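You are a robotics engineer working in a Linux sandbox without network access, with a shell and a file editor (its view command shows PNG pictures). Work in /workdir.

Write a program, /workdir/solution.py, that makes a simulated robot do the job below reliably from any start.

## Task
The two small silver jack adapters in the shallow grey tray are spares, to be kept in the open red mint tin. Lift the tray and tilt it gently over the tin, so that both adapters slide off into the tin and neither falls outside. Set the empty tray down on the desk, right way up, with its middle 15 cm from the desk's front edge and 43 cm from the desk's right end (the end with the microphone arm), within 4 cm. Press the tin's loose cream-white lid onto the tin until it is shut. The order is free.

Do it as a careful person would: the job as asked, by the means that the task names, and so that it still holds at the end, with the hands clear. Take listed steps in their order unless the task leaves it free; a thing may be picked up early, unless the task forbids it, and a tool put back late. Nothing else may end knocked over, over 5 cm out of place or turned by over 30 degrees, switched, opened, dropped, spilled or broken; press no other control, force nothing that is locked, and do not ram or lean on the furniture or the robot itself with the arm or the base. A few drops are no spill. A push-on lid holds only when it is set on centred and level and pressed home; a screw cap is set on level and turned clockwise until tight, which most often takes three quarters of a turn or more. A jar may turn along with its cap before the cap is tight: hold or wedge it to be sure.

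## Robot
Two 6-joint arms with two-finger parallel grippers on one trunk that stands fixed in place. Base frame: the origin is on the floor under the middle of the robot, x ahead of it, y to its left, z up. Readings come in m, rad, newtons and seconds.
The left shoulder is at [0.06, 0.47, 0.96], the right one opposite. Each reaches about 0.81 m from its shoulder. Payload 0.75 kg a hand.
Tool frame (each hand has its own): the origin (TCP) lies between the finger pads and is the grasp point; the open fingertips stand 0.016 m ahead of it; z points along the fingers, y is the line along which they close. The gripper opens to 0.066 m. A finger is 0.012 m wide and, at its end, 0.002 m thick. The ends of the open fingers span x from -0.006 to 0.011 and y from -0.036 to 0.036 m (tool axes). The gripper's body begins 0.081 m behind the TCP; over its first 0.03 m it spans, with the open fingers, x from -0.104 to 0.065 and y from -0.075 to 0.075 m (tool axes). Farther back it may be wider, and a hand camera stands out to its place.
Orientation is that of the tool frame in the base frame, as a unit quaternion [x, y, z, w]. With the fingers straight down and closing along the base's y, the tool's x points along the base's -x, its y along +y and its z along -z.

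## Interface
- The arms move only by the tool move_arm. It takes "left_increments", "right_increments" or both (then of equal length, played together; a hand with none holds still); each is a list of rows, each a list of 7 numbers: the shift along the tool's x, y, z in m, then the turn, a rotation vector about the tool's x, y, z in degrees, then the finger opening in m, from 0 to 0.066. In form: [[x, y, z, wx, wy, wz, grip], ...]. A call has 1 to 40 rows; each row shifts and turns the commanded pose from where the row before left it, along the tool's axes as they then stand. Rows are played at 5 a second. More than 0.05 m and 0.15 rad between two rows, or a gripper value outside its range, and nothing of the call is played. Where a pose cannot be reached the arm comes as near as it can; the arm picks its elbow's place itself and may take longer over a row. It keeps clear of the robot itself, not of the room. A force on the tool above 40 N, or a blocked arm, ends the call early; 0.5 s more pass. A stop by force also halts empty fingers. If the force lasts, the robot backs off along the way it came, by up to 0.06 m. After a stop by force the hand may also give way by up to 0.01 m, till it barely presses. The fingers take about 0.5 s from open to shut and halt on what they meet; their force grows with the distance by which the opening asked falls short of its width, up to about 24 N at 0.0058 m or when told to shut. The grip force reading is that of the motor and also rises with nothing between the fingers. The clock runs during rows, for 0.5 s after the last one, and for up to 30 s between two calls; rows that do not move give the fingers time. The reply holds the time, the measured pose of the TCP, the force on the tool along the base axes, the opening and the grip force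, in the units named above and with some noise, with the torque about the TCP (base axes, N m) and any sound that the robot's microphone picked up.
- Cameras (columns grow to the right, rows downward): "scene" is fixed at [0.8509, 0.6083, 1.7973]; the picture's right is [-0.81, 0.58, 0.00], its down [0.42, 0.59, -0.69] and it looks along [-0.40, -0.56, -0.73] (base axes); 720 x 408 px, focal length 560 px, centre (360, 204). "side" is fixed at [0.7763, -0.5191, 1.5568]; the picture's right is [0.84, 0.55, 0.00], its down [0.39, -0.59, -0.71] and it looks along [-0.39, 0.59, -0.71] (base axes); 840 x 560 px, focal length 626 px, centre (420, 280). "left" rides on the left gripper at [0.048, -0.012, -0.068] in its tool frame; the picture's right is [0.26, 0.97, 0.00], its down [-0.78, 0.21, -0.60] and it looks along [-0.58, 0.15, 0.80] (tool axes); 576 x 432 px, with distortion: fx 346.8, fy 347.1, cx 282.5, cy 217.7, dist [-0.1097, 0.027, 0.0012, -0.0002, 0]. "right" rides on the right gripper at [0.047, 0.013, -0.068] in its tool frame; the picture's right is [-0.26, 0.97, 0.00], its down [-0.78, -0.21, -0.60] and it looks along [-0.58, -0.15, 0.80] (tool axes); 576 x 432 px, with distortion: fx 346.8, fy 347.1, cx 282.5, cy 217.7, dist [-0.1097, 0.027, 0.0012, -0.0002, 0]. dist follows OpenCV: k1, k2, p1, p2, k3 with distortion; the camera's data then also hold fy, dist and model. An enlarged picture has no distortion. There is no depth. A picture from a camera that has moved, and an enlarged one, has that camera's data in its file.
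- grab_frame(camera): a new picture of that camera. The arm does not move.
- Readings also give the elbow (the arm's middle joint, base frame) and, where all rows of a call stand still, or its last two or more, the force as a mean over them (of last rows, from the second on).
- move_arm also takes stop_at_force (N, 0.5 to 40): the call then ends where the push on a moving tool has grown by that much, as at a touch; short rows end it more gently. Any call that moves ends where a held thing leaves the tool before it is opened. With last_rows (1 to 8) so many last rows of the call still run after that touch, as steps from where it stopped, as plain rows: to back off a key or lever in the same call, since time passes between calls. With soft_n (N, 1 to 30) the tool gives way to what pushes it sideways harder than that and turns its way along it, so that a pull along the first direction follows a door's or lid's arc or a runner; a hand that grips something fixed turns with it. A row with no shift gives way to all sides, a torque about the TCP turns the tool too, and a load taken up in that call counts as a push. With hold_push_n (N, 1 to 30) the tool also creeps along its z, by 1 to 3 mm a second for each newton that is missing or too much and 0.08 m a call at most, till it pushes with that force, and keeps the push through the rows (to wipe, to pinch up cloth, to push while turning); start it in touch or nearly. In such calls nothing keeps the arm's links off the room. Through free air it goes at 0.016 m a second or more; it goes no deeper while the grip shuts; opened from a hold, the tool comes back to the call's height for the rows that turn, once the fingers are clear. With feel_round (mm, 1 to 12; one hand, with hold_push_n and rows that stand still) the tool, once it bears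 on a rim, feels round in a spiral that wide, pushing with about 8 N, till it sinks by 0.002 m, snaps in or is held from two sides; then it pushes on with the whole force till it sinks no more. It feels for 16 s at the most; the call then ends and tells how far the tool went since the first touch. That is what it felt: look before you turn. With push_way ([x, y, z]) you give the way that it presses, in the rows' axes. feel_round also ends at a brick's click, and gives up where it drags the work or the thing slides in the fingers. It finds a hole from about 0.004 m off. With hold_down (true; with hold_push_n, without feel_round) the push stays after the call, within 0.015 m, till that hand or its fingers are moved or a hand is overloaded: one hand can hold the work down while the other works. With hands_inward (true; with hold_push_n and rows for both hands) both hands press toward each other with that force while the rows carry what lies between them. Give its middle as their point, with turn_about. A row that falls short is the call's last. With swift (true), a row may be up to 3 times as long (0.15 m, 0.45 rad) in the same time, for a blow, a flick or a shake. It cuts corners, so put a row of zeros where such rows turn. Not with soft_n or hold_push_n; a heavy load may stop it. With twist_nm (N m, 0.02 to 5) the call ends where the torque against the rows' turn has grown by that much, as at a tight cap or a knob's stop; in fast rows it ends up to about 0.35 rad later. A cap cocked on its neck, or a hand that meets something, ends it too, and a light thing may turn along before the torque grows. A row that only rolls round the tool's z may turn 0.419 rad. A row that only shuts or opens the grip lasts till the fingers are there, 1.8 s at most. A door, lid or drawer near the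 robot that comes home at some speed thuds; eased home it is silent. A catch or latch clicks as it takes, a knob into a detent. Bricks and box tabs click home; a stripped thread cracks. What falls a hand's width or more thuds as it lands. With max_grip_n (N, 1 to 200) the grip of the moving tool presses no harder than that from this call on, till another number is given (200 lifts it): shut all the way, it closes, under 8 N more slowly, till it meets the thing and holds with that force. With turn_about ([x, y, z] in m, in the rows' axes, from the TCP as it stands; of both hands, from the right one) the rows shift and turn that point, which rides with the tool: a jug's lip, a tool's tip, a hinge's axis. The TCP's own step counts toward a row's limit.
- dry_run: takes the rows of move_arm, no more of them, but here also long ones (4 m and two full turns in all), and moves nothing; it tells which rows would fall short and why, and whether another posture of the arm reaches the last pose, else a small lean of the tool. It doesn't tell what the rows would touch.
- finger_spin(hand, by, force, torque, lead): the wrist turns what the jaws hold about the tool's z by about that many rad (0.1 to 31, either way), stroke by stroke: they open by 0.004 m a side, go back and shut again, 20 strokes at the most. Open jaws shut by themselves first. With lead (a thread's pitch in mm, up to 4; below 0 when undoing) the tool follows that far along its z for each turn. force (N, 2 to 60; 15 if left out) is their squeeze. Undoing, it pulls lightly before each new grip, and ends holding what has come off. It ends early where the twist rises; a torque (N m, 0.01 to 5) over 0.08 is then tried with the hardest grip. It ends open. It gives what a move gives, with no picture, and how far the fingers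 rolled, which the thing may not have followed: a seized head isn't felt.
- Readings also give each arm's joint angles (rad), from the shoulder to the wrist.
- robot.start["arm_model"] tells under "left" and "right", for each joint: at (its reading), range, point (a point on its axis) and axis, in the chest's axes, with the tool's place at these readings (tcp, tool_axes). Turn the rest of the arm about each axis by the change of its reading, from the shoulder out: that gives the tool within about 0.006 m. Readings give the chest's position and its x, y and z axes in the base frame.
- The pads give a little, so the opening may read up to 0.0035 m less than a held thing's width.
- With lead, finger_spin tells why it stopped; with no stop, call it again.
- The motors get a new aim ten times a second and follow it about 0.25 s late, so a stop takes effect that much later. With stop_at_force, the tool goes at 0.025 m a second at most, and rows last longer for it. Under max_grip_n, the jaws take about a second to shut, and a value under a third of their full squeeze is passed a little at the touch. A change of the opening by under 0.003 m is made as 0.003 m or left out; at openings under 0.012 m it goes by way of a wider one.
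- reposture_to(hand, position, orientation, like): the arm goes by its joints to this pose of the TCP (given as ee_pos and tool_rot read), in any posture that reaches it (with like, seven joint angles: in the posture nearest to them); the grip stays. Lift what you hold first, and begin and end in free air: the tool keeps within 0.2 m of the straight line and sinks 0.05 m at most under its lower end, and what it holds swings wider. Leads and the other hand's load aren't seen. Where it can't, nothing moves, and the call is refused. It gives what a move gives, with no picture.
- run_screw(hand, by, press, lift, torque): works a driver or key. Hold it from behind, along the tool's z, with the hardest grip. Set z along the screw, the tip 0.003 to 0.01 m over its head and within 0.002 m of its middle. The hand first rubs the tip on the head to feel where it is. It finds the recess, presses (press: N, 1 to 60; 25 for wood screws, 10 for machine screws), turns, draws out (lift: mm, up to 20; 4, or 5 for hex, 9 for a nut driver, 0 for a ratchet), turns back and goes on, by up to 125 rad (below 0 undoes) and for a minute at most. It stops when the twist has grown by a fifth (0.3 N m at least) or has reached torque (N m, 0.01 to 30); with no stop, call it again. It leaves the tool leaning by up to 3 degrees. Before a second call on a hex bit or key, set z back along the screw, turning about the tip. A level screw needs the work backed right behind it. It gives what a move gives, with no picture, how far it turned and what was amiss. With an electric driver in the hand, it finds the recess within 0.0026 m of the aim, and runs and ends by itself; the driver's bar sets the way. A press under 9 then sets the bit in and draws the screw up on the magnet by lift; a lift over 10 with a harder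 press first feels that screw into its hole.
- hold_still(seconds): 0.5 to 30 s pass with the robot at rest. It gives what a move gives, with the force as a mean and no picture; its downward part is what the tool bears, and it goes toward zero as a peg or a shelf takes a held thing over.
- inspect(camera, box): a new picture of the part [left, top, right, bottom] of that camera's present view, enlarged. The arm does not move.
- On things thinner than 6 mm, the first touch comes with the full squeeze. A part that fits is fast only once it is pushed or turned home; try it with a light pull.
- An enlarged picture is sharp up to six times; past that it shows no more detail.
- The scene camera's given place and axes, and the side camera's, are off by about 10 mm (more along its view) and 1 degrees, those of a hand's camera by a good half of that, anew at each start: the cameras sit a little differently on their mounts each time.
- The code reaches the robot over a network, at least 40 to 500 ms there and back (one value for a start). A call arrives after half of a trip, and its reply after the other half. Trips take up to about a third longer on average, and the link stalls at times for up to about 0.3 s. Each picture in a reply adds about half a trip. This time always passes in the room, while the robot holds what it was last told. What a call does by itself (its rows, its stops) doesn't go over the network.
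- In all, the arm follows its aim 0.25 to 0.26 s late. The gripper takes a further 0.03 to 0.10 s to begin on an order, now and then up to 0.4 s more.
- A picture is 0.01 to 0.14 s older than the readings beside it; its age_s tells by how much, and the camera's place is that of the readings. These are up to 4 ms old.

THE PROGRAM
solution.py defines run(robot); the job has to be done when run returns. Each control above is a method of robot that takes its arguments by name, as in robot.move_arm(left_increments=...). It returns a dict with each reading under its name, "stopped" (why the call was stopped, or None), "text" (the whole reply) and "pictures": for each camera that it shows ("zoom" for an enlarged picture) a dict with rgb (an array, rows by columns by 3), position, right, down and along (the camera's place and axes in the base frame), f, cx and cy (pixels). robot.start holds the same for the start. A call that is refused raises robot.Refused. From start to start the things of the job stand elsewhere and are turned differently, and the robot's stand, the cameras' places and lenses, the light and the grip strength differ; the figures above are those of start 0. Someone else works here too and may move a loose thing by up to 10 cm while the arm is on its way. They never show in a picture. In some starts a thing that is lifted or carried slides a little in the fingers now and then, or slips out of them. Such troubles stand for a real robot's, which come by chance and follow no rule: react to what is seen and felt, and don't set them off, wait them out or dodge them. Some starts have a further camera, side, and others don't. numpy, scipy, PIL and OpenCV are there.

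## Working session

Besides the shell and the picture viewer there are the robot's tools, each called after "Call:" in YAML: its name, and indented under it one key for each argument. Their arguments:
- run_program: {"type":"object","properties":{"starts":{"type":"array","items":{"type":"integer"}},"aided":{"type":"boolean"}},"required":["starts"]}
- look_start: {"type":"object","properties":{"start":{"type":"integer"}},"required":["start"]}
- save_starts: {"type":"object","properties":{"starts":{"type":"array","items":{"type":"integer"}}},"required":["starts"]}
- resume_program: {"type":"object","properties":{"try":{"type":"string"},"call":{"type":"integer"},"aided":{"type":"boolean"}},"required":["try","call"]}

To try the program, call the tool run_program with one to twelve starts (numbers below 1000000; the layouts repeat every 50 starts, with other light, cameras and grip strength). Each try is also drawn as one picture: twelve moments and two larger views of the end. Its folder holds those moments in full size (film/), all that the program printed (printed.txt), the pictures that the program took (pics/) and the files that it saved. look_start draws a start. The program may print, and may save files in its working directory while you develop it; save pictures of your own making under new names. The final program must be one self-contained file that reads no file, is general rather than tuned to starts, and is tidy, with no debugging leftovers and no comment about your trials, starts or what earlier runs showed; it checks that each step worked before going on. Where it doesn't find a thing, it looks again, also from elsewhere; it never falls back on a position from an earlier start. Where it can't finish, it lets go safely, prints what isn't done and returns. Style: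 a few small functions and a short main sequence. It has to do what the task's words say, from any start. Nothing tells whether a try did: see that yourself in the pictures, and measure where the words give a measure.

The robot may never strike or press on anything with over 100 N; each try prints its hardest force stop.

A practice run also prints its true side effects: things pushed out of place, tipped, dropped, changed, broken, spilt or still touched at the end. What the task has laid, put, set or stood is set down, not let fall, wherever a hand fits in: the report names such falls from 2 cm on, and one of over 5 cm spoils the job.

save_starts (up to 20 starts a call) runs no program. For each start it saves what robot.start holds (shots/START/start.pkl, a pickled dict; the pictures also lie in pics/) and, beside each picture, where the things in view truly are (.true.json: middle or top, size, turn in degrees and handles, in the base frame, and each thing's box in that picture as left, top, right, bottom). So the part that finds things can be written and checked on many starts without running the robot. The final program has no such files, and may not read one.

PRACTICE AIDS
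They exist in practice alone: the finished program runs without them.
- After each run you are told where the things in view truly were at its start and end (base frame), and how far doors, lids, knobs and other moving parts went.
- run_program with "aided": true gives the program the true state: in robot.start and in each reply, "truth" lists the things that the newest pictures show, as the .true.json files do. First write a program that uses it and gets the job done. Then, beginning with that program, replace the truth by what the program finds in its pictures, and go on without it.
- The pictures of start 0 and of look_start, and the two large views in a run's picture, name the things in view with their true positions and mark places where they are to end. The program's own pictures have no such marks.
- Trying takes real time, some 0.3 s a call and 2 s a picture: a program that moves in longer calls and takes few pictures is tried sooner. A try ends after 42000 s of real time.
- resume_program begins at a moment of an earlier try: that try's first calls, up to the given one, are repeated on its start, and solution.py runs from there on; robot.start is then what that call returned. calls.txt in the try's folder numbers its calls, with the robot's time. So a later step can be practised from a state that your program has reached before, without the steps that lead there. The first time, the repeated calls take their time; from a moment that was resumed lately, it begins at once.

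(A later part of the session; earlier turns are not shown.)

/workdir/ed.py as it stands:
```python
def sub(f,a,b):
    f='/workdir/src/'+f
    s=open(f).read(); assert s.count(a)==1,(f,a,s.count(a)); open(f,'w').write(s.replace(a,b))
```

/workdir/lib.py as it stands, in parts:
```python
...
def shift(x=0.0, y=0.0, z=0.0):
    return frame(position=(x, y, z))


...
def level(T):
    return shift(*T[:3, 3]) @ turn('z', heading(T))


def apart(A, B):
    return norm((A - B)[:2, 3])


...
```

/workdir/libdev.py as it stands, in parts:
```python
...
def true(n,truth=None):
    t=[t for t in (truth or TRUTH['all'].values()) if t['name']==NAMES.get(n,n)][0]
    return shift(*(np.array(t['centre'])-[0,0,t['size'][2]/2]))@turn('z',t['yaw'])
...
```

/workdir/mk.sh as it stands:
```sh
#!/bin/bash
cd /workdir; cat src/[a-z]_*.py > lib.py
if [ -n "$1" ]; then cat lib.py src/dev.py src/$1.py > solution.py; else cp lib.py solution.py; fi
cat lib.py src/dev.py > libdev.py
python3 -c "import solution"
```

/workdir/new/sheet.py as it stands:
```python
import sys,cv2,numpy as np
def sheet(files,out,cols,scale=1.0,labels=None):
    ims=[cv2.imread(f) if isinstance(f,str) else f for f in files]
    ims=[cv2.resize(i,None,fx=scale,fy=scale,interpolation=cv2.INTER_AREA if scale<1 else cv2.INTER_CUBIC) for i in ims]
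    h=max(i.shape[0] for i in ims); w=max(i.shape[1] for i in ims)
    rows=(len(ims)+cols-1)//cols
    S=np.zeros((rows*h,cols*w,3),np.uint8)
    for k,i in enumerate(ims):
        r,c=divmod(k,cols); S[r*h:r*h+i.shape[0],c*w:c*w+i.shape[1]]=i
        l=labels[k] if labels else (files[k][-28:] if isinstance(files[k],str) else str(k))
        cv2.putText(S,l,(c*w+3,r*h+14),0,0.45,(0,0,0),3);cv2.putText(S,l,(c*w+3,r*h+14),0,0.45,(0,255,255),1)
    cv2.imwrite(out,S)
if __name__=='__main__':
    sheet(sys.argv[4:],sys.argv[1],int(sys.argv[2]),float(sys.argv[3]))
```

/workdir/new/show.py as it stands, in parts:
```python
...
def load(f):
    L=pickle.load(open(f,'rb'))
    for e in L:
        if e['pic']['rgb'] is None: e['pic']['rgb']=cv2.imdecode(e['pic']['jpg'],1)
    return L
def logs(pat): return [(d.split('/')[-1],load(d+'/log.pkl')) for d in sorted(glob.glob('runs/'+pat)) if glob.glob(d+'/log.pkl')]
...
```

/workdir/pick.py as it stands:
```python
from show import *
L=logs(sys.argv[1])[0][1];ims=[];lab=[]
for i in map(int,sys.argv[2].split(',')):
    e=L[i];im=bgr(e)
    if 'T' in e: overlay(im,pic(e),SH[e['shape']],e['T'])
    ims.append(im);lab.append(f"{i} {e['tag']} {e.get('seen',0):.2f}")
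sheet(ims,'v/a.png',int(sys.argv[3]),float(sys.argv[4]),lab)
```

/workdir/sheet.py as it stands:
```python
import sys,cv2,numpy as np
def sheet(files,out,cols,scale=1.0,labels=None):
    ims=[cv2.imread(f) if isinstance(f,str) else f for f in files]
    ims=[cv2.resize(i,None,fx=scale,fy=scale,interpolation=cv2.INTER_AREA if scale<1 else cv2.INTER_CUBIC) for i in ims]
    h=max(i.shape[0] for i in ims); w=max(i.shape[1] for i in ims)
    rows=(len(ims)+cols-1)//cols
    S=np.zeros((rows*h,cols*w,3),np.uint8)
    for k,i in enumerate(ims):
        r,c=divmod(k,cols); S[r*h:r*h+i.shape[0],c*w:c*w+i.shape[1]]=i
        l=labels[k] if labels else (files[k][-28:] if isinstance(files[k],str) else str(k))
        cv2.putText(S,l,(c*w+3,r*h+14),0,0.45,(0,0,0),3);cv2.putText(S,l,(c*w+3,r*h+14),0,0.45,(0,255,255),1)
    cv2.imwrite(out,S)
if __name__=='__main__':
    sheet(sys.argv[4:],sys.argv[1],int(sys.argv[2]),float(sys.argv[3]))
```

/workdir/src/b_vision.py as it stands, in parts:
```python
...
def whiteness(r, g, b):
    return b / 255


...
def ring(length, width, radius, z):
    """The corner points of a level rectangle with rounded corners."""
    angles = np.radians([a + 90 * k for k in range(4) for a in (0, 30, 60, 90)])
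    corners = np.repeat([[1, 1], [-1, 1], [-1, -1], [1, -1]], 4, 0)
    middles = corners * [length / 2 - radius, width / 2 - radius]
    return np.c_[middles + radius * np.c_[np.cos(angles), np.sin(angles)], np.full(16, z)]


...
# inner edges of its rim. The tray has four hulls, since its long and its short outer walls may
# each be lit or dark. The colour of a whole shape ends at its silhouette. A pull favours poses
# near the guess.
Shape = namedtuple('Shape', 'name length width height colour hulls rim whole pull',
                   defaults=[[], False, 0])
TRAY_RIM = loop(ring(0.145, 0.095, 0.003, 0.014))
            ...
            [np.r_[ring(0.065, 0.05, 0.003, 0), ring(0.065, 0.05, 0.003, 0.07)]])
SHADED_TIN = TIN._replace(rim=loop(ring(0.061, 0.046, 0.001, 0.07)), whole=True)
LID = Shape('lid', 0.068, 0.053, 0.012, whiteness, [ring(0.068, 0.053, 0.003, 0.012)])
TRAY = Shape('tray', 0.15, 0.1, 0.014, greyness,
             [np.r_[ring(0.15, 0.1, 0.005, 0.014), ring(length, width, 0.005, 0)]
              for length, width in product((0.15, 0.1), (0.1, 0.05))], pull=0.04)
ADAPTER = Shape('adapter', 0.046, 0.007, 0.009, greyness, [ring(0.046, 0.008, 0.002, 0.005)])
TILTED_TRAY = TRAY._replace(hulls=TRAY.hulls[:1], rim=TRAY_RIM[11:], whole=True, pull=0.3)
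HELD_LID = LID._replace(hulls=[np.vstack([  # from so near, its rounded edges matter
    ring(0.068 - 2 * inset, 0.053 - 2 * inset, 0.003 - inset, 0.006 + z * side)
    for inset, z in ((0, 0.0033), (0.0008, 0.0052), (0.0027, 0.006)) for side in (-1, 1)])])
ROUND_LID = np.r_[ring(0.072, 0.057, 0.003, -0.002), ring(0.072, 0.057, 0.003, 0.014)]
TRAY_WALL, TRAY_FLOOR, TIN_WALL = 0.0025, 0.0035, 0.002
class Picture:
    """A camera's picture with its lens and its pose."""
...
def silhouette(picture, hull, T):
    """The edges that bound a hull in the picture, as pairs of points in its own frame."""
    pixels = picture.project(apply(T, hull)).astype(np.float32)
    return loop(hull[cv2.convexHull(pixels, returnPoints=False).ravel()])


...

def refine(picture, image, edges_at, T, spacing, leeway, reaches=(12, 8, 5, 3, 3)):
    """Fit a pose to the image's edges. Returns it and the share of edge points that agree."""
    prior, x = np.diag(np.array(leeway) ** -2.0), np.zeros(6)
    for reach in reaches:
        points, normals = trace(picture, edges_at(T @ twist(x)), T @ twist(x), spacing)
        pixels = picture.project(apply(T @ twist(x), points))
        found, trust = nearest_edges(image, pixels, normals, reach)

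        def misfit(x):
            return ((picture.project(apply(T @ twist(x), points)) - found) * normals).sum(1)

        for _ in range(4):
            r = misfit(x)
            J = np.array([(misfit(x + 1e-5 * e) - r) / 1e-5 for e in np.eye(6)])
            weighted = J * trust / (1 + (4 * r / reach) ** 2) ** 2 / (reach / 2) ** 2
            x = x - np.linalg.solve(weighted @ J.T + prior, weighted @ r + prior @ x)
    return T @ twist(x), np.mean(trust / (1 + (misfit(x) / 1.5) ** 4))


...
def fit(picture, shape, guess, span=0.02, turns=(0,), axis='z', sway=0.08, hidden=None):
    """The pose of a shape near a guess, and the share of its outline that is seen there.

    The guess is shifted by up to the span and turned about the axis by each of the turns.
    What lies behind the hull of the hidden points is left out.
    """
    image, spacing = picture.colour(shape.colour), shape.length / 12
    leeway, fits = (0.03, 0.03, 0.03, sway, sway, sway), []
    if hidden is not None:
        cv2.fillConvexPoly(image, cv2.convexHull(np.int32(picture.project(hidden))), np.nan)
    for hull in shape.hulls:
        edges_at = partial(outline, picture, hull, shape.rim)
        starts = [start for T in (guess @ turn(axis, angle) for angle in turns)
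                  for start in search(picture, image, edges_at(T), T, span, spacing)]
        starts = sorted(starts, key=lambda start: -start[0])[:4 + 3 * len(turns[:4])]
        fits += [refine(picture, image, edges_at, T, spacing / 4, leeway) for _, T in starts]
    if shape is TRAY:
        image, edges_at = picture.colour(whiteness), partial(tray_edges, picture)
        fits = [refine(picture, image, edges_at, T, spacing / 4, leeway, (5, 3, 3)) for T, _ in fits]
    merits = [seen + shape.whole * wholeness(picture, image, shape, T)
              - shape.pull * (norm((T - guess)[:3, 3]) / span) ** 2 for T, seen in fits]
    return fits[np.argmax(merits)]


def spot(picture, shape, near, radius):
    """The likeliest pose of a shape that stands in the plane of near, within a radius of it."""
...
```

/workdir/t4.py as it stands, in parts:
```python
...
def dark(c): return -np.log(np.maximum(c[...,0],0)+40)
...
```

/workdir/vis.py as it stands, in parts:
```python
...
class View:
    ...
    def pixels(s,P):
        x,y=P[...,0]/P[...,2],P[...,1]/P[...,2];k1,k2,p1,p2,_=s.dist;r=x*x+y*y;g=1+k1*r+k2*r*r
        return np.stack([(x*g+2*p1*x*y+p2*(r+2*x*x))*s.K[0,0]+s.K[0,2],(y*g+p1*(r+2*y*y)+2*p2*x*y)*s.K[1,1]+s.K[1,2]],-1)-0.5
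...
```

```bash
cd /workdir; cp -r src src_v6; cat > e1.py <<'E'
from ed import sub
sub('b_vision.py','''each be lit or dark. The colour of a whole shape ends at its silhouette. A pull favours poses
# near the guess.
Shape = namedtuple('Shape', 'name length width height colour hulls rim whole pull',
                   defaults=[[], False, 0])''','''each be lit or dark. Whole favours poses at whose silhouette the colour ends, and pull those
# near the guess. Edges are looked for within ever shorter reaches, in pixels.
Shape = namedtuple('Shape', 'name length width height colour hulls rim whole pull reaches',
                   defaults=[[], 0, 0, (12, 8, 5, 3, 3)])''')
sub('b_vision.py','0.001, 0.07)), whole=True)','0.001, 0.07)), whole=1)')
sub('b_vision.py','''TILTED_TRAY = TRAY._replace(hulls=TRAY.hulls[:1], rim=TRAY_RIM[11:], whole=True, pull=0.3)
''','''TILTED_TRAY = TRAY._replace(
    hulls=[np.r_[ring(0.15, 0.1, 0.005, 0.014), ring(0.15, 0.1, 0.005, 0.001),
                 ring(0.148, 0.098, 0.004, 0)]],
    rim=TRAY_RIM[11:], whole=0.5, pull=0.1, reaches=(24, 16, *TRAY.reaches))
''')
sub('b_vision.py','def refine(picture, image, edges_at, T, spacing, leeway, reaches=(12, 8, 5, 3, 3)):','def refine(picture, image, edges_at, T, spacing, leeway, reaches=TRAY.reaches):')
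sub('b_vision.py','''        fits += [refine(picture, image, edges_at, T, spacing / 4, leeway) for _, T in starts]
''','''        fits += [refine(picture, image, edges_at, T, spacing / 4, leeway, shape.reaches)
                 for _, T in starts]
''')
E
python3 e1.py; ./mk.sh log; sed -n 1,400p runs/045_start26/trace.txt | grep -n -E 'POUR|took|TROUBLE|STOP|STEP|bar|tilted' | cut -c1-170 | sed -n 1,90p
```

```text
14:33 ==== STEP survey True [('tin', '365,42,800', -153), ('lid', '450,150,800', -90)]
22:54 took tray right lean 20 to 445,-257,800/0,0,65
30:79 took tin right lean 20 to 430,-0,800/0,0,85
38:113 took tray right lean 25 to 481,-0,947/-65,0,88
41:128 POUR 65 69 tin 431,6 lip -8,5 gap 50 ad ['-25,-1,131', '3,-5,136']
42:129 #26 tilt_tray tilted 0.73 474,-30,947/-70,2,90 G -3,-17,6 E 19,-27,-19/-0
44:135 POUR 65 66 tin 431,6 lip 9,3 gap 44 ad ['-6,-3,125', '21,-8,131']
45:136 #28 tilt_tray tilted 0.76 480,-10,941/-67,-0,88 G 4,2,3 E 19,-25,-20/0
47:141 POUR 70 70 tin 431,6 lip 9,7 gap 38 ad ['-7,1,118', '20,-3,125']
48:142 #30 tilt_tray tilted 0.74 473,-14,934/-68,0,88 G -4,1,-2 E 20,-28,-22/0
50:147 POUR 78 80 tin 431,6 lip 13,9 gap 34 ad ['-3,4,112', '25,1,119']
51:148 #32 tilt_tray tilted 0.66 470,-18,924/-80,1,87 G -0,-4,-9 E 26,-36,-29/-2
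53:153 POUR 86 86 tin 431,6 lip 18,15 gap 33 ad ['4,9,110', '32,9,118']
54:154 #34 tilt_tray tilted 0.56 464,-17,917/-85,-1,89 G 2,-7,-12 E 30,-41,-36/-2
56:159 POUR 86 87 tin 431,6 lip 24,14 gap 41 ad ['9,7,119', '37,8,126']
57:160 #36 tilt_tray tilted 0.69 470,-13,924/-87,-0,90 G 6,0,-2 E 36,-44,-38/-1
60:165 POUR 93 94 tin 431,6 lip 27,21 gap 41 ad ['11,16,118', '-16,65,4']
61:166 #38 tilt_tray tilted 0.62 461,-8,931/-107,-0,88 G 3,6,-1 E 40,-41,-32/-2
63:172 POUR 93 82 tin 431,6 lip 20,30 gap 54 ad ['5,24,131', '-16,65,4']
64:173 #40 tilt_tray tilted 0.69 457,-2,955/-82,-2,89 G -0,12,22 E 35,-28,-19/-0
66:178 POUR 93 92 tin 431,6 lip 8,26 gap 20 ad ['-9,22,97', '-16,65,4']
67:179 #42 tilt_tray tilted 0.61 449,-16,917/-91,1,86 G -9,-1,-15 E 32,-30,-23/-2
69:184 POUR 93 95 tin 431,6 lip 9,17 gap 36 ad ['-6,13,113', '-16,65,4']
70:185 #44 tilt_tray tilted 0.58 454,-14,936/-99,1,86 G -3,0,5 E 30,-29,-21/-4
72:190 POUR 100 96 tin 431,6 lip 8,19 gap 30 ad ['-7,14,107', '-16,65,4']
73:191 #46 tilt_tray tilted 0.59 454,-19,928/-98,0,87 G 2,-5,-5 E 33,-33,-23/-5
75:196 POUR 107 105 tin 431,6 lip 18,21 gap 27 ad ['3,16,105', '-16,65,4']
76:197 #48 tilt_tray tilted 0.47 446,-6,924/-108,1,89 G -0,4,-7 E 34,-30,-25/-4
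78:202 POUR 107 105 tin 431,6 lip 17,22 gap 36 ad ['3,17,113', '-16,65,4']
79:203 #50 tilt_tray tilted 0.53 443,-7,937/-107,-1,88 G -1,1,6 E 32,-30,-21/-4
81:208 POUR 114 112 tin 432,6 lip 23,19 gap 27 ad ['-1,34,4', '-15,79,4']
82:209 #52 tilt_tray tilted 0.61 439,-1,937/-97,-1,90 G -1,2,6 E 30,-30,-10/-2
84:214 POUR 120 135 tin 432,6 lip 22,4 gap 19 ad ['-1,34,4', '-15,79,4']
85:215 #54 tilt_tray tilted 0.68 428,1,920/-133,1,89 G -8,3,-9 E 24,-27,-13/-1
87:220 POUR 120 123 tin 432,6 lip 18,7 gap 25 ad ['-1,34,4', '-15,79,4']
88:221 #56 tilt_tray tilted 0.63 446,-1,930/-114,-0,89 G 9,1,2 E 35,-25,-14/-1
90:226 POUR 120 130 tin 432,6 lip 18,10 gap 23 ad ['-1,34,4', '-15,79,4']
91:227 #58 tilt_tray tilted 0.63 441,-4,921/-123,1,88 G 4,0,-7 E 39,-27,-18/-2
102:267 #67 bar none
103:269 #68 bar 379,-29,800/0,0,78
107:275 #71 bar 395,-22,800/0,0,79
108:277 #72 bar none
111:288 took adapter right lean 10 to 460,-262,800/0,0,62
113:303 #73 bar none
114:305 #74 bar none
115:307 #75 bar none
116:309 #76 bar none
117:311 #77 bar none
118:313 #78 bar 334,-37,800/0,0,30
122:319 #81 bar none
123:321 #82 bar 336,-42,800/0,0,29
124:323 #83 bar none
125:325 #84 bar none
126:327 #85 bar none
127:329 #86 bar 336,-39,800/0,0,29
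128:331 #87 bar none
129:333 #88 bar 336,-42,800/0,0,30
130:333 take TROUBLE the adapter is not seen from close by
131:336 #89 bar none
132:338 #90 bar 334,-41,800/0,0,27
136:344 #93 bar none
137:346 #94 bar 336,-42,800/0,0,28
138:348 #95 bar none
139:350 #96 bar none
140:352 #97 bar none
141:354 #98 bar 336,-40,800/0,0,30
142:356 #99 bar none
143:358 #100 bar 335,-42,800/0,0,28
144:358 take TROUBLE the adapter is not seen from close by
145:361 #101 bar none
146:363 #102 bar 335,-40,800/0,0,28
150:369 #105 bar none
151:371 #106 bar none
152:373 #107 bar none
153:375 #108 bar 336,-41,800/0,0,31
154:377 #109 bar none
155:379 #110 bar 336,-41,800/0,0,28
156:381 #111 bar none
157:383 #112 bar 335,-42,800/0,0,29
158:383 take TROUBLE the adapter is not seen from close by
159:386 #113 bar none
160:388 #114 bar none
161:390 #115 bar none
162:392 #116 bar none
163:394 #117 bar none
164:396 #118 bar 334,-38,800/0,0,30
168:402 #121 bar none
169:404 #122 bar none
170:406 #123 bar none
171:408 #124 bar 336,-40,800/0,0,29
```

```bash
cd /workdir; python3 pick.py 045_start26 78,81,82,84,85,73 3 0.9
```

```text
(no output)
```

View /workdir/v/a.png

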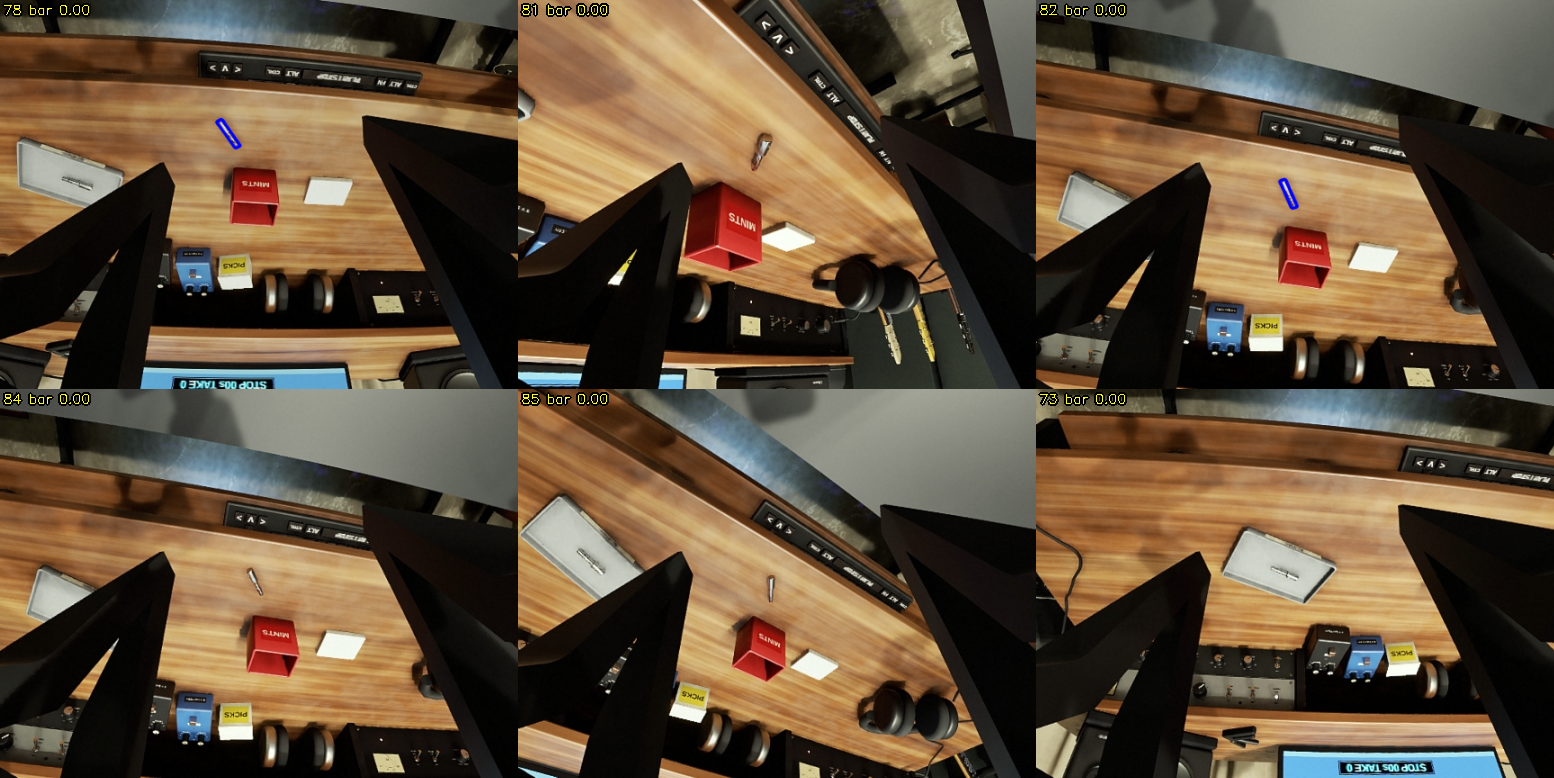

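```bash
cd /workdir; awk '$1>=300' runs/045_start24/trace.txt | cut -c1-150 | head -70; cat runs/045_start24/printed.txt | head
```

```text
301 ANCHOR left 430,21,885 0,-0,3 move
305 LIDON 0,0,70/0,0,-1
316 touch left 1,-1,-2 10
322 press 28 None
327 #65 examine lid 0.84 591,-23,858/-0,0,-174 G 26,-14,-12 E 167,-26,-12/-84
330 #66 examine lid 0.87 618,-31,855/0,-1,-175 G 24,-12,-15 E 194,-34,-15/-85
334 #67 examine lid 0.91 629,-78,856/5,2,-173 G 18,1,-14 E 205,-81,-14/-83
336 #68 take lid 0.80 640,-69,843/4,2,-174 G 11,9,-13 E 216,-72,-27/-84
340 grip TROUBLE the right hand has missed its grasp
340 take TROUBLE the right hand has missed its grasp
346 #69 examine lid 0.90 629,-85,856/5,1,-173 G 17,5,-14 E 204,-88,-14/-83
348 #70 take lid 0.81 641,-70,843/5,1,-174 G 13,15,-13 E 217,-73,-27/-84
353 grip TROUBLE the right hand has missed its grasp
353 take TROUBLE the right hand has missed its grasp
356 MIC 86 examine
359 #71 examine lid 0.91 628,-87,855/4,1,-173 G 18,5,-15 E 204,-89,-15/-83
361 #72 take lid 0.80 646,-70,842/5,1,-174 G 18,17,-13 E 222,-72,-28/-84
366 grip TROUBLE the right hand has missed its grasp
366 take TROUBLE the right hand has missed its grasp
369 MIC 85 examine
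372 #73 examine lid 0.90 628,-87,856/5,1,-173 G 18,5,-14 E 204,-90,-14/-83
374 #74 take lid 0.80 646,-70,843/5,1,-174 G 18,17,-13 E 222,-73,-27/-84
383 grip TROUBLE the right hand has missed its grasp
383 take TROUBLE the right hand has missed its grasp
386 MIC 85 examine
389 #75 examine lid 0.90 628,-86,856/4,1,-173 G 15,4,-14 E 204,-89,-14/-83
391 #76 take lid 0.81 647,-70,843/5,1,-174 G 18,17,-13 E 222,-72,-27/-84
396 grip TROUBLE the right hand has missed its grasp
396 take TROUBLE the right hand has missed its grasp
400 MIC 86 examine
403 #77 examine lid 0.90 629,-87,855/4,1,-173 G 15,6,-15 E 205,-89,-15/-83
405 #78 take lid 0.80 647,-70,843/5,1,-174 G 18,17,-12 E 223,-72,-27/-84
414 grip TROUBLE the right hand has missed its grasp
414 take TROUBLE the right hand has missed its grasp
417 MIC 85 examine
420 #79 examine lid 0.91 628,-87,855/4,1,-173 G 18,6,-15 E 204,-89,-15/-83
422 #80 take lid 0.81 641,-70,843/5,1,-174 G 13,16,-12 E 217,-73,-27/-84
427 grip TROUBLE the right hand has missed its grasp
427 take TROUBLE the right hand has missed its grasp
431 MIC 85 examine
434 #81 examine lid 0.91 628,-87,855/4,1,-173 G 18,3,-15 E 204,-89,-15/-83
436 #82 take lid 0.80 641,-70,843/5,1,-174 G 13,17,-12 E 217,-73,-27/-84
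440 grip TROUBLE the right hand has missed its grasp
440 take TROUBLE the right hand has missed its grasp
444 MIC 85 examine
447 #83 examine lid 0.91 629,-87,855/4,1,-173 G 16,3,-15 E 205,-89,-15/-83
449 #84 take lid 0.79 646,-70,843/5,1,-174 G 17,17,-12 E 222,-72,-27/-84
453 grip TROUBLE the right hand has missed its grasp
453 take TROUBLE the right hand has missed its grasp
456 MIC 85 examine
459 #85 examine lid 0.91 629,-87,855/4,1,-173 G 18,6,-15 E 204,-90,-15/-83
461 #86 take lid 0.80 646,-70,843/5,1,-174 G 18,17,-12 E 222,-73,-27/-84
467 grip TROUBLE the right hand has missed its grasp
467 take TROUBLE the right hand has missed its grasp
470 ==== STEP shut_tin False [('tin', '424,3,800', -90), ('lid', '424,3,870', -90)]
Trouble: the right arm has stopped in row 1 (right hand): the held thing left the tool; the commanded pose is now the measured one.
Trouble: the right hand has missed its grasp.
Trouble: the right hand has missed its grasp.
Trouble: the right hand has missed its grasp.
Trouble: the right hand has missed its grasp.
Trouble: the right hand has missed its grasp.
Trouble: the right hand has missed its grasp.
Trouble: the right hand has missed its grasp.
Trouble: the right hand has missed its grasp.
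Trouble: the right hand has missed its grasp.
```

```bash
cd /workdir; python3 pick.py 045_start24 63,64,65,66,67,68 3 0.7; awk '$1>=240 && $1<=330' runs/045_start24/trace.txt | cut -c1-150; ls runs/045_start24/pics | tail -60 | head -5; grep -n -E '^32[0-9] ' runs/045_start24/moves.txt | cut -c1-170
```

```text
240 #48 marks None
240 TRAY miss -11,22,0/0,0,3 true 126,432
245 #49 look_into_tin tin 0.96 432,-7,787/1,-3,-85 G -2,-9,-13 E 3,-4,-13/4
246 #50 rings 5
247 ==== STEP fill_tin True [('tin', '428,-1,800', -89), ('lid', '450,150,800', -90)]
250 #51 examine tray 0.72 424,-244,788/-4,4,67 G 1,-1,-12 E 8,5,-12/4
251 #52 marks None
251 TRAY miss -5,20,0/0,0,2 true 126,432
251 ==== STEP place_tray True [('tin', '428,-1,800', -89), ('lid', '450,150,800', -90)]
256 #53 examine tin 0.97 434,-2,792/0,0,92 G -3,5,-8 E 6,-0,-8/1
259 #54 examine lid 0.94 452,153,793/0,0,-89 G 9,-2,-7 E 2,3,-7/1
261 #55 take lid 0.95 449,147,794/-1,-1,-89 G -3,-6,1 E -1,-2,-6/1
267 touch left -1,0,-3 16
268 grip left 0.052
268 took lid left lean 20 to 434,-2,895/0,0,-88
272 #56 set_lid lid 0.75 450,147,823/-1,0,-88 G -0,-0,0 E 0,-2,-3/1
276 #57 set_lid lid 0.67 434,8,885/0,1,-88 G -0,1,-0 E 1,-1,-3/1
277 #58 set_lid tin 0.24 427,-5,795/-2,-1,-88 G -7,-3,-2 E 0,-3,-5/1
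282 #59 set_lid lid 0.73 430,-3,878/-2,-1,-88 G 0,0,-0 E 1,-1,-4/1
283 #60 set_lid tin 0.23 427,-3,794/-1,1,-89 G 0,2,-0 E -0,-2,-6/0
288 #61 set_lid lid 0.70 429,-5,879/-1,1,-89 G -0,-0,-0 E 0,-1,-4/1
289 #62 set_lid tin 0.24 427,-2,794/-1,0,-88 G -0,0,-1 E -0,-1,-6/1
292 #63 set_lid lid 0.70 430,-3,881/-1,0,-88 G 0,0,0 E 1,-1,-3/1
293 #64 set_lid tin 0.23 427,-3,794/-2,0,-89 G -0,-0,0 E -0,-2,-6/0
296 SOUND heard: snap
299 touch left 1,-1,2 11
301 ANCHOR left 430,21,885 0,-0,3 move
305 LIDON 0,0,70/0,0,-1
316 touch left 1,-1,-2 10
322 press 28 None
327 #65 examine lid 0.84 591,-23,858/-0,0,-174 G 26,-14,-12 E 167,-26,-12/-84
330 #66 examine lid 0.87 618,-31,855/0,-1,-175 G 24,-12,-15 E 194,-34,-15/-85
373_right.json
373_right.png
374_zoom.json
374_zoom.png
376_zoom.json
213:320 l nudge<sink<press pose 429.7,-1.6,898.8 cmd-pose -10,10,-45 F [-3, 4, 29] q [52, 36, 0, 72, 2, 46, -4] lag [-0.1, 3.6, 1.1, -0.1, 1.0, -0.1] w 0.0
214:321 l press<g<press_lid pose 429.7,-1.7,898.8 cmd-pose -10,10,-45 F [-1, 4, 28] q [52, 36, 0, 72, 2, 46, -4] lag [-0.1, 3.5, 1.1, -0.1, 1.0, -0.0] w 0.0
215:322 l press<g<press_lid pose 427.8,0.1,898.9 cmd-pose -4,5,-14 F [-3, 2, 10] q [52, 36, 0, 72, 2, 47, -5] lag [0.0, 1.0, 0.4, 0.0, 1.0, -0.1] w 0.0
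216:323 l nudge<settle<press_lid pose 422.9,6.1,907.3 cmd-pose 4,-4,36 F [-2, 2, -9] q [52, 36, 0, 69, 2, 53, -4] lag [0.1, -2.8, -1.2, -0.2, 0.4, -0.0] w 0.0
217:324 l nudge<settle<press_lid pose 427.8,-1.6,926.2 cmd-pose 3,-2,37 F [4, -6, -6] q [52, 35, 0, 68, 2, 52, -4] lag [0.1, -3.1, -0.6, -0.0, -0.2, 0.1] w 0.0
218:325 l examine<confirm<take pose 339.6,76.7,975.6 cmd-pose -1,2,19 F [11, -15, 0] q [55, 14, 0, 90, -1, 58, 3] lag [-0.0, -2.3, -0.1, 0.1, 0.5, 0.0] w 0.066
219:328 l examine<confirm<take pose 475.0,55.5,966.5 cmd-pose 4,-2,11 F [-15, 16, -3] q [45, 30, 0, 69, -1, 54, 3] lag [0.2, -0.2, -1.3, -0.0, 0.2, 0.0] w 0.066
```

View /workdir/v/a.png

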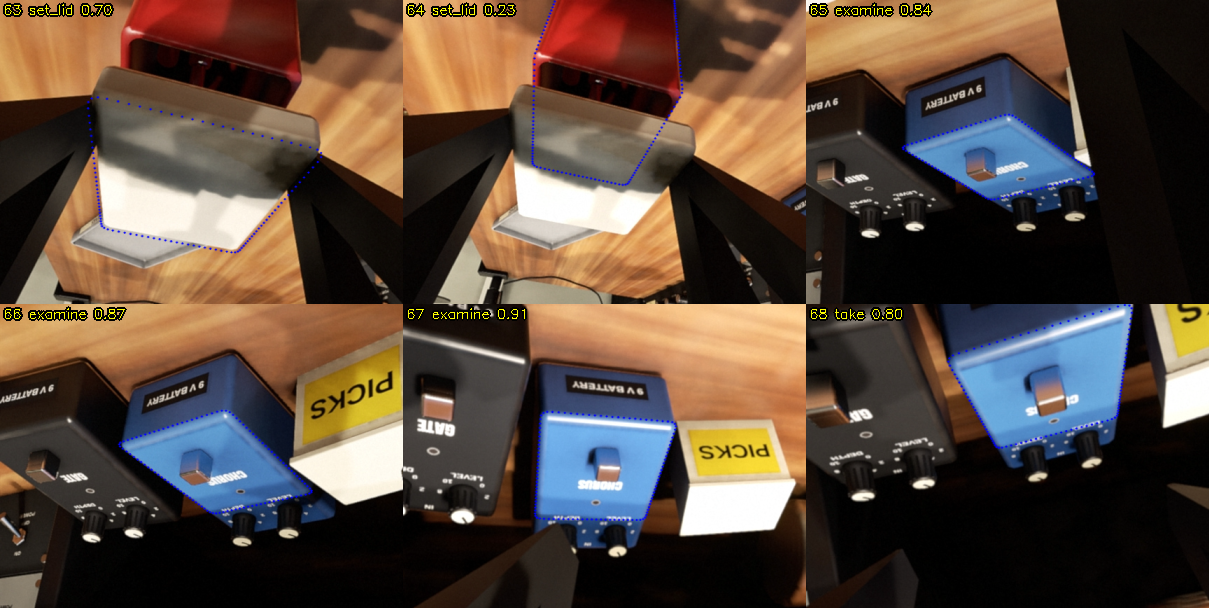

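```bash
cd /workdir; cat > e1.py <<'E'
from ed import sub
sub('b_vision.py','''    return b / 255
''','''    return np.minimum(r, b) / 255
''')
E
python3 e1.py; ./mk.sh log; ls runs/045_start24/pics | sed -n '1,12p'; ls runs/045_start24/pics | wc -l; ls runs/045_start24/pics | grep -E '^32[4-9]'; sed -n '324,328p' runs/045_start24/calls.txt | cut -c1-120; cat runs/045_start24/pics/326_left.json | head -c 600; ls runs | wc -l; du -sh runs; df -h . | tail -1
```

```text
000_left.json
000_left.png
000_right.json
000_right.png
000_scene.json
000_scene.png
000_side.json
000_side.png
002_right.json
002_right.png
004_left.json
004_left.png
286
325_zoom.json
325_zoom.png
326_zoom.json
326_zoom.png
329_zoom.json
329_zoom.png
324 369.6 s move_arm
325 371.8 s move_arm
326 371.9 s grab_frame
327 372.1 s inspect
328 374.5 s move_arm
108
2.5G	runs
/dev/vda        252G  4.4G   77G   6% /cat: runs/045_start24/pics/326_left.json: No such file or directory
```

```bash
cd /workdir; ls runs/045_start24/pics | grep png | sed 's/.png//' | tr '\n' ' '; echo; grep -c -E 'grab_frame|inspect' runs/045_start24/calls.txt; cat runs/045_start24/pics/004_left.json | tr -d ' \n' | head -c 700
```

```text
000_left 000_right 000_scene 000_side 002_right 004_left 007_right 008_zoom 013_right 014_zoom 015_right 018_right 019_zoom 021_zoom 026_right 027_zoom 028_right 032_left 033_zoom 036_left 037_zoom 039_left 040_zoom 044_right 045_zoom 046_zoom 049_right 050_zoom 052_zoom 076_right 077_zoom 078_zoom 080_right 081_zoom 084_zoom 114_right 115_zoom 116_zoom 121_left 122_zoom 125_zoom 157_left 158_zoom 161_right 162_zoom 165_right 166_zoom 168_zoom 183_left 184_zoom 195_left 196_zoom 197_left 198_zoom 201_left 202_zoom 203_left 204_zoom 207_left 208_zoom 209_left 211_zoom 214_left 215_zoom 216_left 217_zoom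 220_left 221_zoom 222_left 223_zoom 227_left 228_zoom 229_left 230_zoom 233_left 234_zoom 235_left 236_zoom 239_left 240_zoom 241_left 242_zoom 247_left 248_zoom 249_left 250_zoom 272_right 273_zoom 274_zoom 280_zoom 281_zoom 284_right 285_zoom 286_zoom 291_left 292_zoom 294_left 295_zoom 297_zoom 309_zoom 313_zoom 314_zoom 319_zoom 320_zoom 325_zoom 326_zoom 329_zoom 330_zoom 343_left 365_left 366_zoom 368_left 369_zoom 373_right 374_zoom 376_zoom 386_right 387_zoom 389_zoom 400_right 401_zoom 403_zoom 413_right 414_zoom 417_zoom 432_right 433_zoom 435_zoom 446_right 447_zoom 450_zoom 464_right 465_zoom 467_zoom 479_right 480_zoom 482_zoom 493_right 494_zoom 496_zoom 506_right 507_zoom 509_zoom 
139
{"position":[0.2371,0.2131,1.1389],"right":[0.0896,0.9958,-0.015],"down":[0.7549,-0.0581,0.6532],"along":[0.6496,-0.0698,-0.757],"f":346.8,"cx":282.5,"cy":217.7,"fy":347.1,"dist":[-0.1097,0.027,0.0012,-0.0002,0],"model":"radial","age_s":0.04}
```

```bash
cd /workdir; cat > t86.py <<'E'
from show import *
import json
from PIL import Image
def wides(run):
    out=[]
    for f in sorted(glob.glob(f'runs/{run}/pics/*.json')):
        if f.endswith(('left.json','right.json')): out.append((f,json.load(open(f))))
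    return out
def wide_of(W,e):
    c=[(f,d) for f,d in W if np.allclose(d['position'],e['pic']['position'],atol=2e-4)]
    if not c: return None
    f,d=c[0];d=dict(d,rgb=np.array(Image.open(f[:-5]+'.png').convert('RGB')));p=Picture(d);p.pose=e['pose'];return p,f
if __name__=='__main__':
  rng=np.random.default_rng(0);n=0;bad={'old':0,'new':0}
  for run,L in logs('04[0-5]*'):
    W=wides(run)
    for i,e in enumerate(L):
        if e.get('shape')=='lid' and e['tag'] in('examine','search') and e['seen']>.8 and e['T'][0,3]<.56:
            w=wide_of(W,e)
            if not w: continue
            T=level(e['T']);r=.14 if e['tag']=='examine' else .25
            for k in range(2):
                a=rng.uniform(0,6.28) if k else 0;near=shift(.09*np.cos(a),.09*np.sin(a))@T;n+=1
                for name,S in(('old',LID._replace(colour=lambda r,g,b:b/255)),('new',LID)):
                    s=spot(w[0],S,near,r)
                    if apart(s,T)>.025: bad[name]+=1;print(name,run,i,e['tag'],w[1][-14:],(T[:3,3]*1000).round(),(s[:3,3]*1000).round())
  print(n,bad)
E
time python3 t86.py | tail -60
```

```text
old 044_start10 7 search /026_left.json [371. 152. 773.] [624.   9. 773.]
new 044_start10 7 search /026_left.json [371. 152. 773.] [621.   9. 773.]
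old 044_start10 7 search /026_left.json [371. 152. 773.] [623.  10. 773.]
new 044_start10 7 search /026_left.json [371. 152. 773.] [620.  10. 773.]
old 044_start16 7 search /024_left.json [371. 175. 770.] [630.  50. 770.]
new 044_start16 7 search /024_left.json [371. 175. 770.] [627.  47. 770.]
new 044_start4 114 examine 599_right.json [443. -45. 856.] [569. -69. 856.]
new 044_start4 114 examine 599_right.json [443. -45. 856.] [567. -69. 856.]
new 044_start4 116 examine /626_left.json [431. -44. 868.] [584. -44. 868.]
new 044_start4 116 examine /626_left.json [431. -44. 868.] [584. -45. 868.]
old 044_start4 121 examine 659_right.json [439. -46. 856.] [568. -70. 856.]
new 044_start4 121 examine 659_right.json [439. -46. 856.] [568. -70. 856.]
new 044_start4 123 examine /689_left.json [432. -46. 869.] [585. -43. 869.]
new 044_start4 123 examine /689_left.json [432. -46. 869.] [584. -46. 869.]
old 044_start4 137 examine 763_right.json [445. -41. 856.] [571. -65. 856.]
new 044_start4 137 examine 763_right.json [445. -41. 856.] [571. -65. 856.]
new 044_start4 141 examine /828_left.json [439. -40. 869.] [586. -43. 869.]
new 044_start4 158 examine /974_left.json [444. -37. 869.] [582. -43. 869.]
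new 044_start4 173 examine 1086_left.json [456. -30. 869.] [582. -39. 869.]
new 044_start4 174 examine 1089_left.json [456. -31. 869.] [582. -40. 869.]
new 045_start4 75 examine 417_right.json [448. -42. 855.] [568. -69. 855.]
new 045_start4 77 examine /445_left.json [442. -41. 869.] [586. -44. 869.]
new 045_start4 90 examine 518_right.json [455. -30. 856.] [569. -66. 856.]
new 045_start4 92 examine /549_left.json [446. -30. 869.] [581. -42. 869.]
new 045_start4 93 examine /552_left.json [446. -31. 870.] [581. -43. 870.]
new 045_start4 93 examine /552_left.json [446. -31. 870.] [581. -43. 870.]
230 {'old': 5, 'new': 21}
real	1m18.139s
user	1m15.050s
sys	0m1.661s
```

```bash
cd /workdir; grep -h -E '(examine|search) lid' runs/04[0-5]*/trace.txt runs/03[5-9]*/trace.txt | awk '{split($6,a,","); e=$10; split(e,b,"[,/]"); d=sqrt(b[1]^2+b[2]^2); if (d>60) print "far",$5; else print "near",$5}' | sort | uniq -c | awk '{printf "%s:%s x%s  ", $2,$3,$1} END{print ""}'; grep -h -E '(examine|search) lid' runs/04[0-5]*/trace.txt | awk '{e=$10; split(e,b,"[,/]"); d=sqrt(b[1]^2+b[2]^2); if (d>60 && $5>0.6) print}' | head -20; python3 - <<'E'
import json,glob
xs=[]
for d in glob.glob('/workdir/shots/*/'):
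    t={}
    for f in glob.glob(d+'pics/*.true.json'):
        j=json.load(open(f))
        for x in (j if isinstance(j,list) else j.get('things',j.get('truth'))): t[x['name']]=x
    if 'studio desk' in t and 'mint tin' in t:
        fr=t['studio desk']['top'][0]-.18
        xs.append((round(t['mint tin']['centre'][0]-fr,3),round(t['mint tin']['centre'][1]-t['studio desk']['top'][1],3)))
print(sorted(xs)); print({k:(v.get('centre') or v.get('top'),v.get('size')) for k,v in t.items()})
E
```

```text
far:0.07 x1  far:0.09 x15  far:0.10 x11  far:0.11 x4  far:0.12 x2  far:0.14 x4  far:0.15 x1  far:0.20 x2  far:0.21 x12  far:0.22 x12  far:0.28 x1  far:0.29 x15  far:0.30 x6  far:0.63 x1  far:0.64 x2  far:0.68 x2  far:0.69 x2  far:0.71 x2  far:0.84 x1  far:0.87 x1  far:0.90 x4  far:0.91 x6  near:0.08 x1  near:0.09 x3  near:0.10 x2  near:0.11 x5  near:0.12 x2  near:0.13 x4  near:0.14 x5  near:0.24 x1  near:0.26 x3  near:0.27 x1  near:0.29 x2  near:0.39 x2  near:0.50 x1  near:0.52 x1  near:0.60 x1  near:0.81 x2  near:0.83 x1  near:0.84 x1  near:0.85 x1  near:0.86 x1  near:0.87 x1  near:0.88 x6  near:0.89 x8  near:0.90 x6  near:0.91 x5  near:0.92 x5  near:0.93 x10  near:0.94 x18  near:0.95 x17  near:0.96 x40  near:0.97 x44  near:0.98 x34  near:0.99 x35  near:1.00 x18  
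441 #91 examine lid 0.68 500,46,867/-5,-1,-162 G 13,-8,-3 E 145,-15,-3/-84
709 #136 examine lid 0.68 566,-65,857/5,-1,-171 G 19,8,-13 E 128,-33,-13/-79
327 #65 examine lid 0.84 591,-23,858/-0,0,-174 G 26,-14,-12 E 167,-26,-12/-84
330 #66 examine lid 0.87 618,-31,855/0,-1,-175 G 24,-12,-15 E 194,-34,-15/-85
334 #67 examine lid 0.91 629,-78,856/5,2,-173 G 18,1,-14 E 205,-81,-14/-83
346 #69 examine lid 0.90 629,-85,856/5,1,-173 G 17,5,-14 E 204,-88,-14/-83
359 #71 examine lid 0.91 628,-87,855/4,1,-173 G 18,5,-15 E 204,-89,-15/-83
372 #73 examine lid 0.90 628,-87,856/5,1,-173 G 18,5,-14 E 204,-90,-14/-83
389 #75 examine lid 0.90 628,-86,856/4,1,-173 G 15,4,-14 E 204,-89,-14/-83
403 #77 examine lid 0.90 629,-87,855/4,1,-173 G 15,6,-15 E 205,-89,-15/-83
420 #79 examine lid 0.91 628,-87,855/4,1,-173 G 18,6,-15 E 204,-89,-15/-83
434 #81 examine lid 0.91 628,-87,855/4,1,-173 G 18,3,-15 E 204,-89,-15/-83
447 #83 examine lid 0.91 629,-87,855/4,1,-173 G 16,3,-15 E 205,-89,-15/-83
459 #85 examine lid 0.91 629,-87,855/4,1,-173 G 18,6,-15 E 204,-90,-15/-83
[(0.061, 0.009), (0.064, 0.019), (0.066, 0.0), (0.066, 0.045), (0.072, 0.062), (0.075, 0.002), (0.081, 0.012), (0.082, 0.02), (0.114, 0.017), (0.118, -0.022), (0.119, 0.012), (0.152, -0.008), (0.177, -0.038), (0.2, -0.027), (0.224, -0.004), (0.225, -0.018), (0.227, 0.032), (0.23, -0.009), (0.231, 0.014), (0.234, 0.067), (0.239, -0.037), (0.242, 0.027), (0.242, 0.103), (0.243, 0.078), (0.244, -0.016), (0.254, 0.035), (0.255, 0.08), (0.258, 0.023), (0.26, -0.094), (0.261, 0.087), (0.267, 0.016), (0.269, 0.029), (0.272, -0.074), (0.274, 0.045), (0.279, 0.055), (0.283, 0.054), (0.29, 0.061), (0.297, -0.005), (0.307, 0.039)]
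{'badge blank tray': ([0.5, -0.13, 0.807], [0.15, 0.1, 0.014]), 'mint tin': ([0.595, 0.12, 0.835], [0.065, 0.05, 0.07]), 'jack adapter': ([0.509, -0.121, 0.809], [0.046, 0.009, 0.01]), 'studio desk': ([0.52, 0.04, 0.8], [1.36, 0.34]), 'microphone boom': ([0.522, -0.286, 1.223], None), 'mint tin lid': ([0.5, 0.15, 0.806], [0.068, 0.053, 0.012]), 'headphones': ([0.521, 0.395, 0.842], [0.178, 0.194, 0.09])}
```

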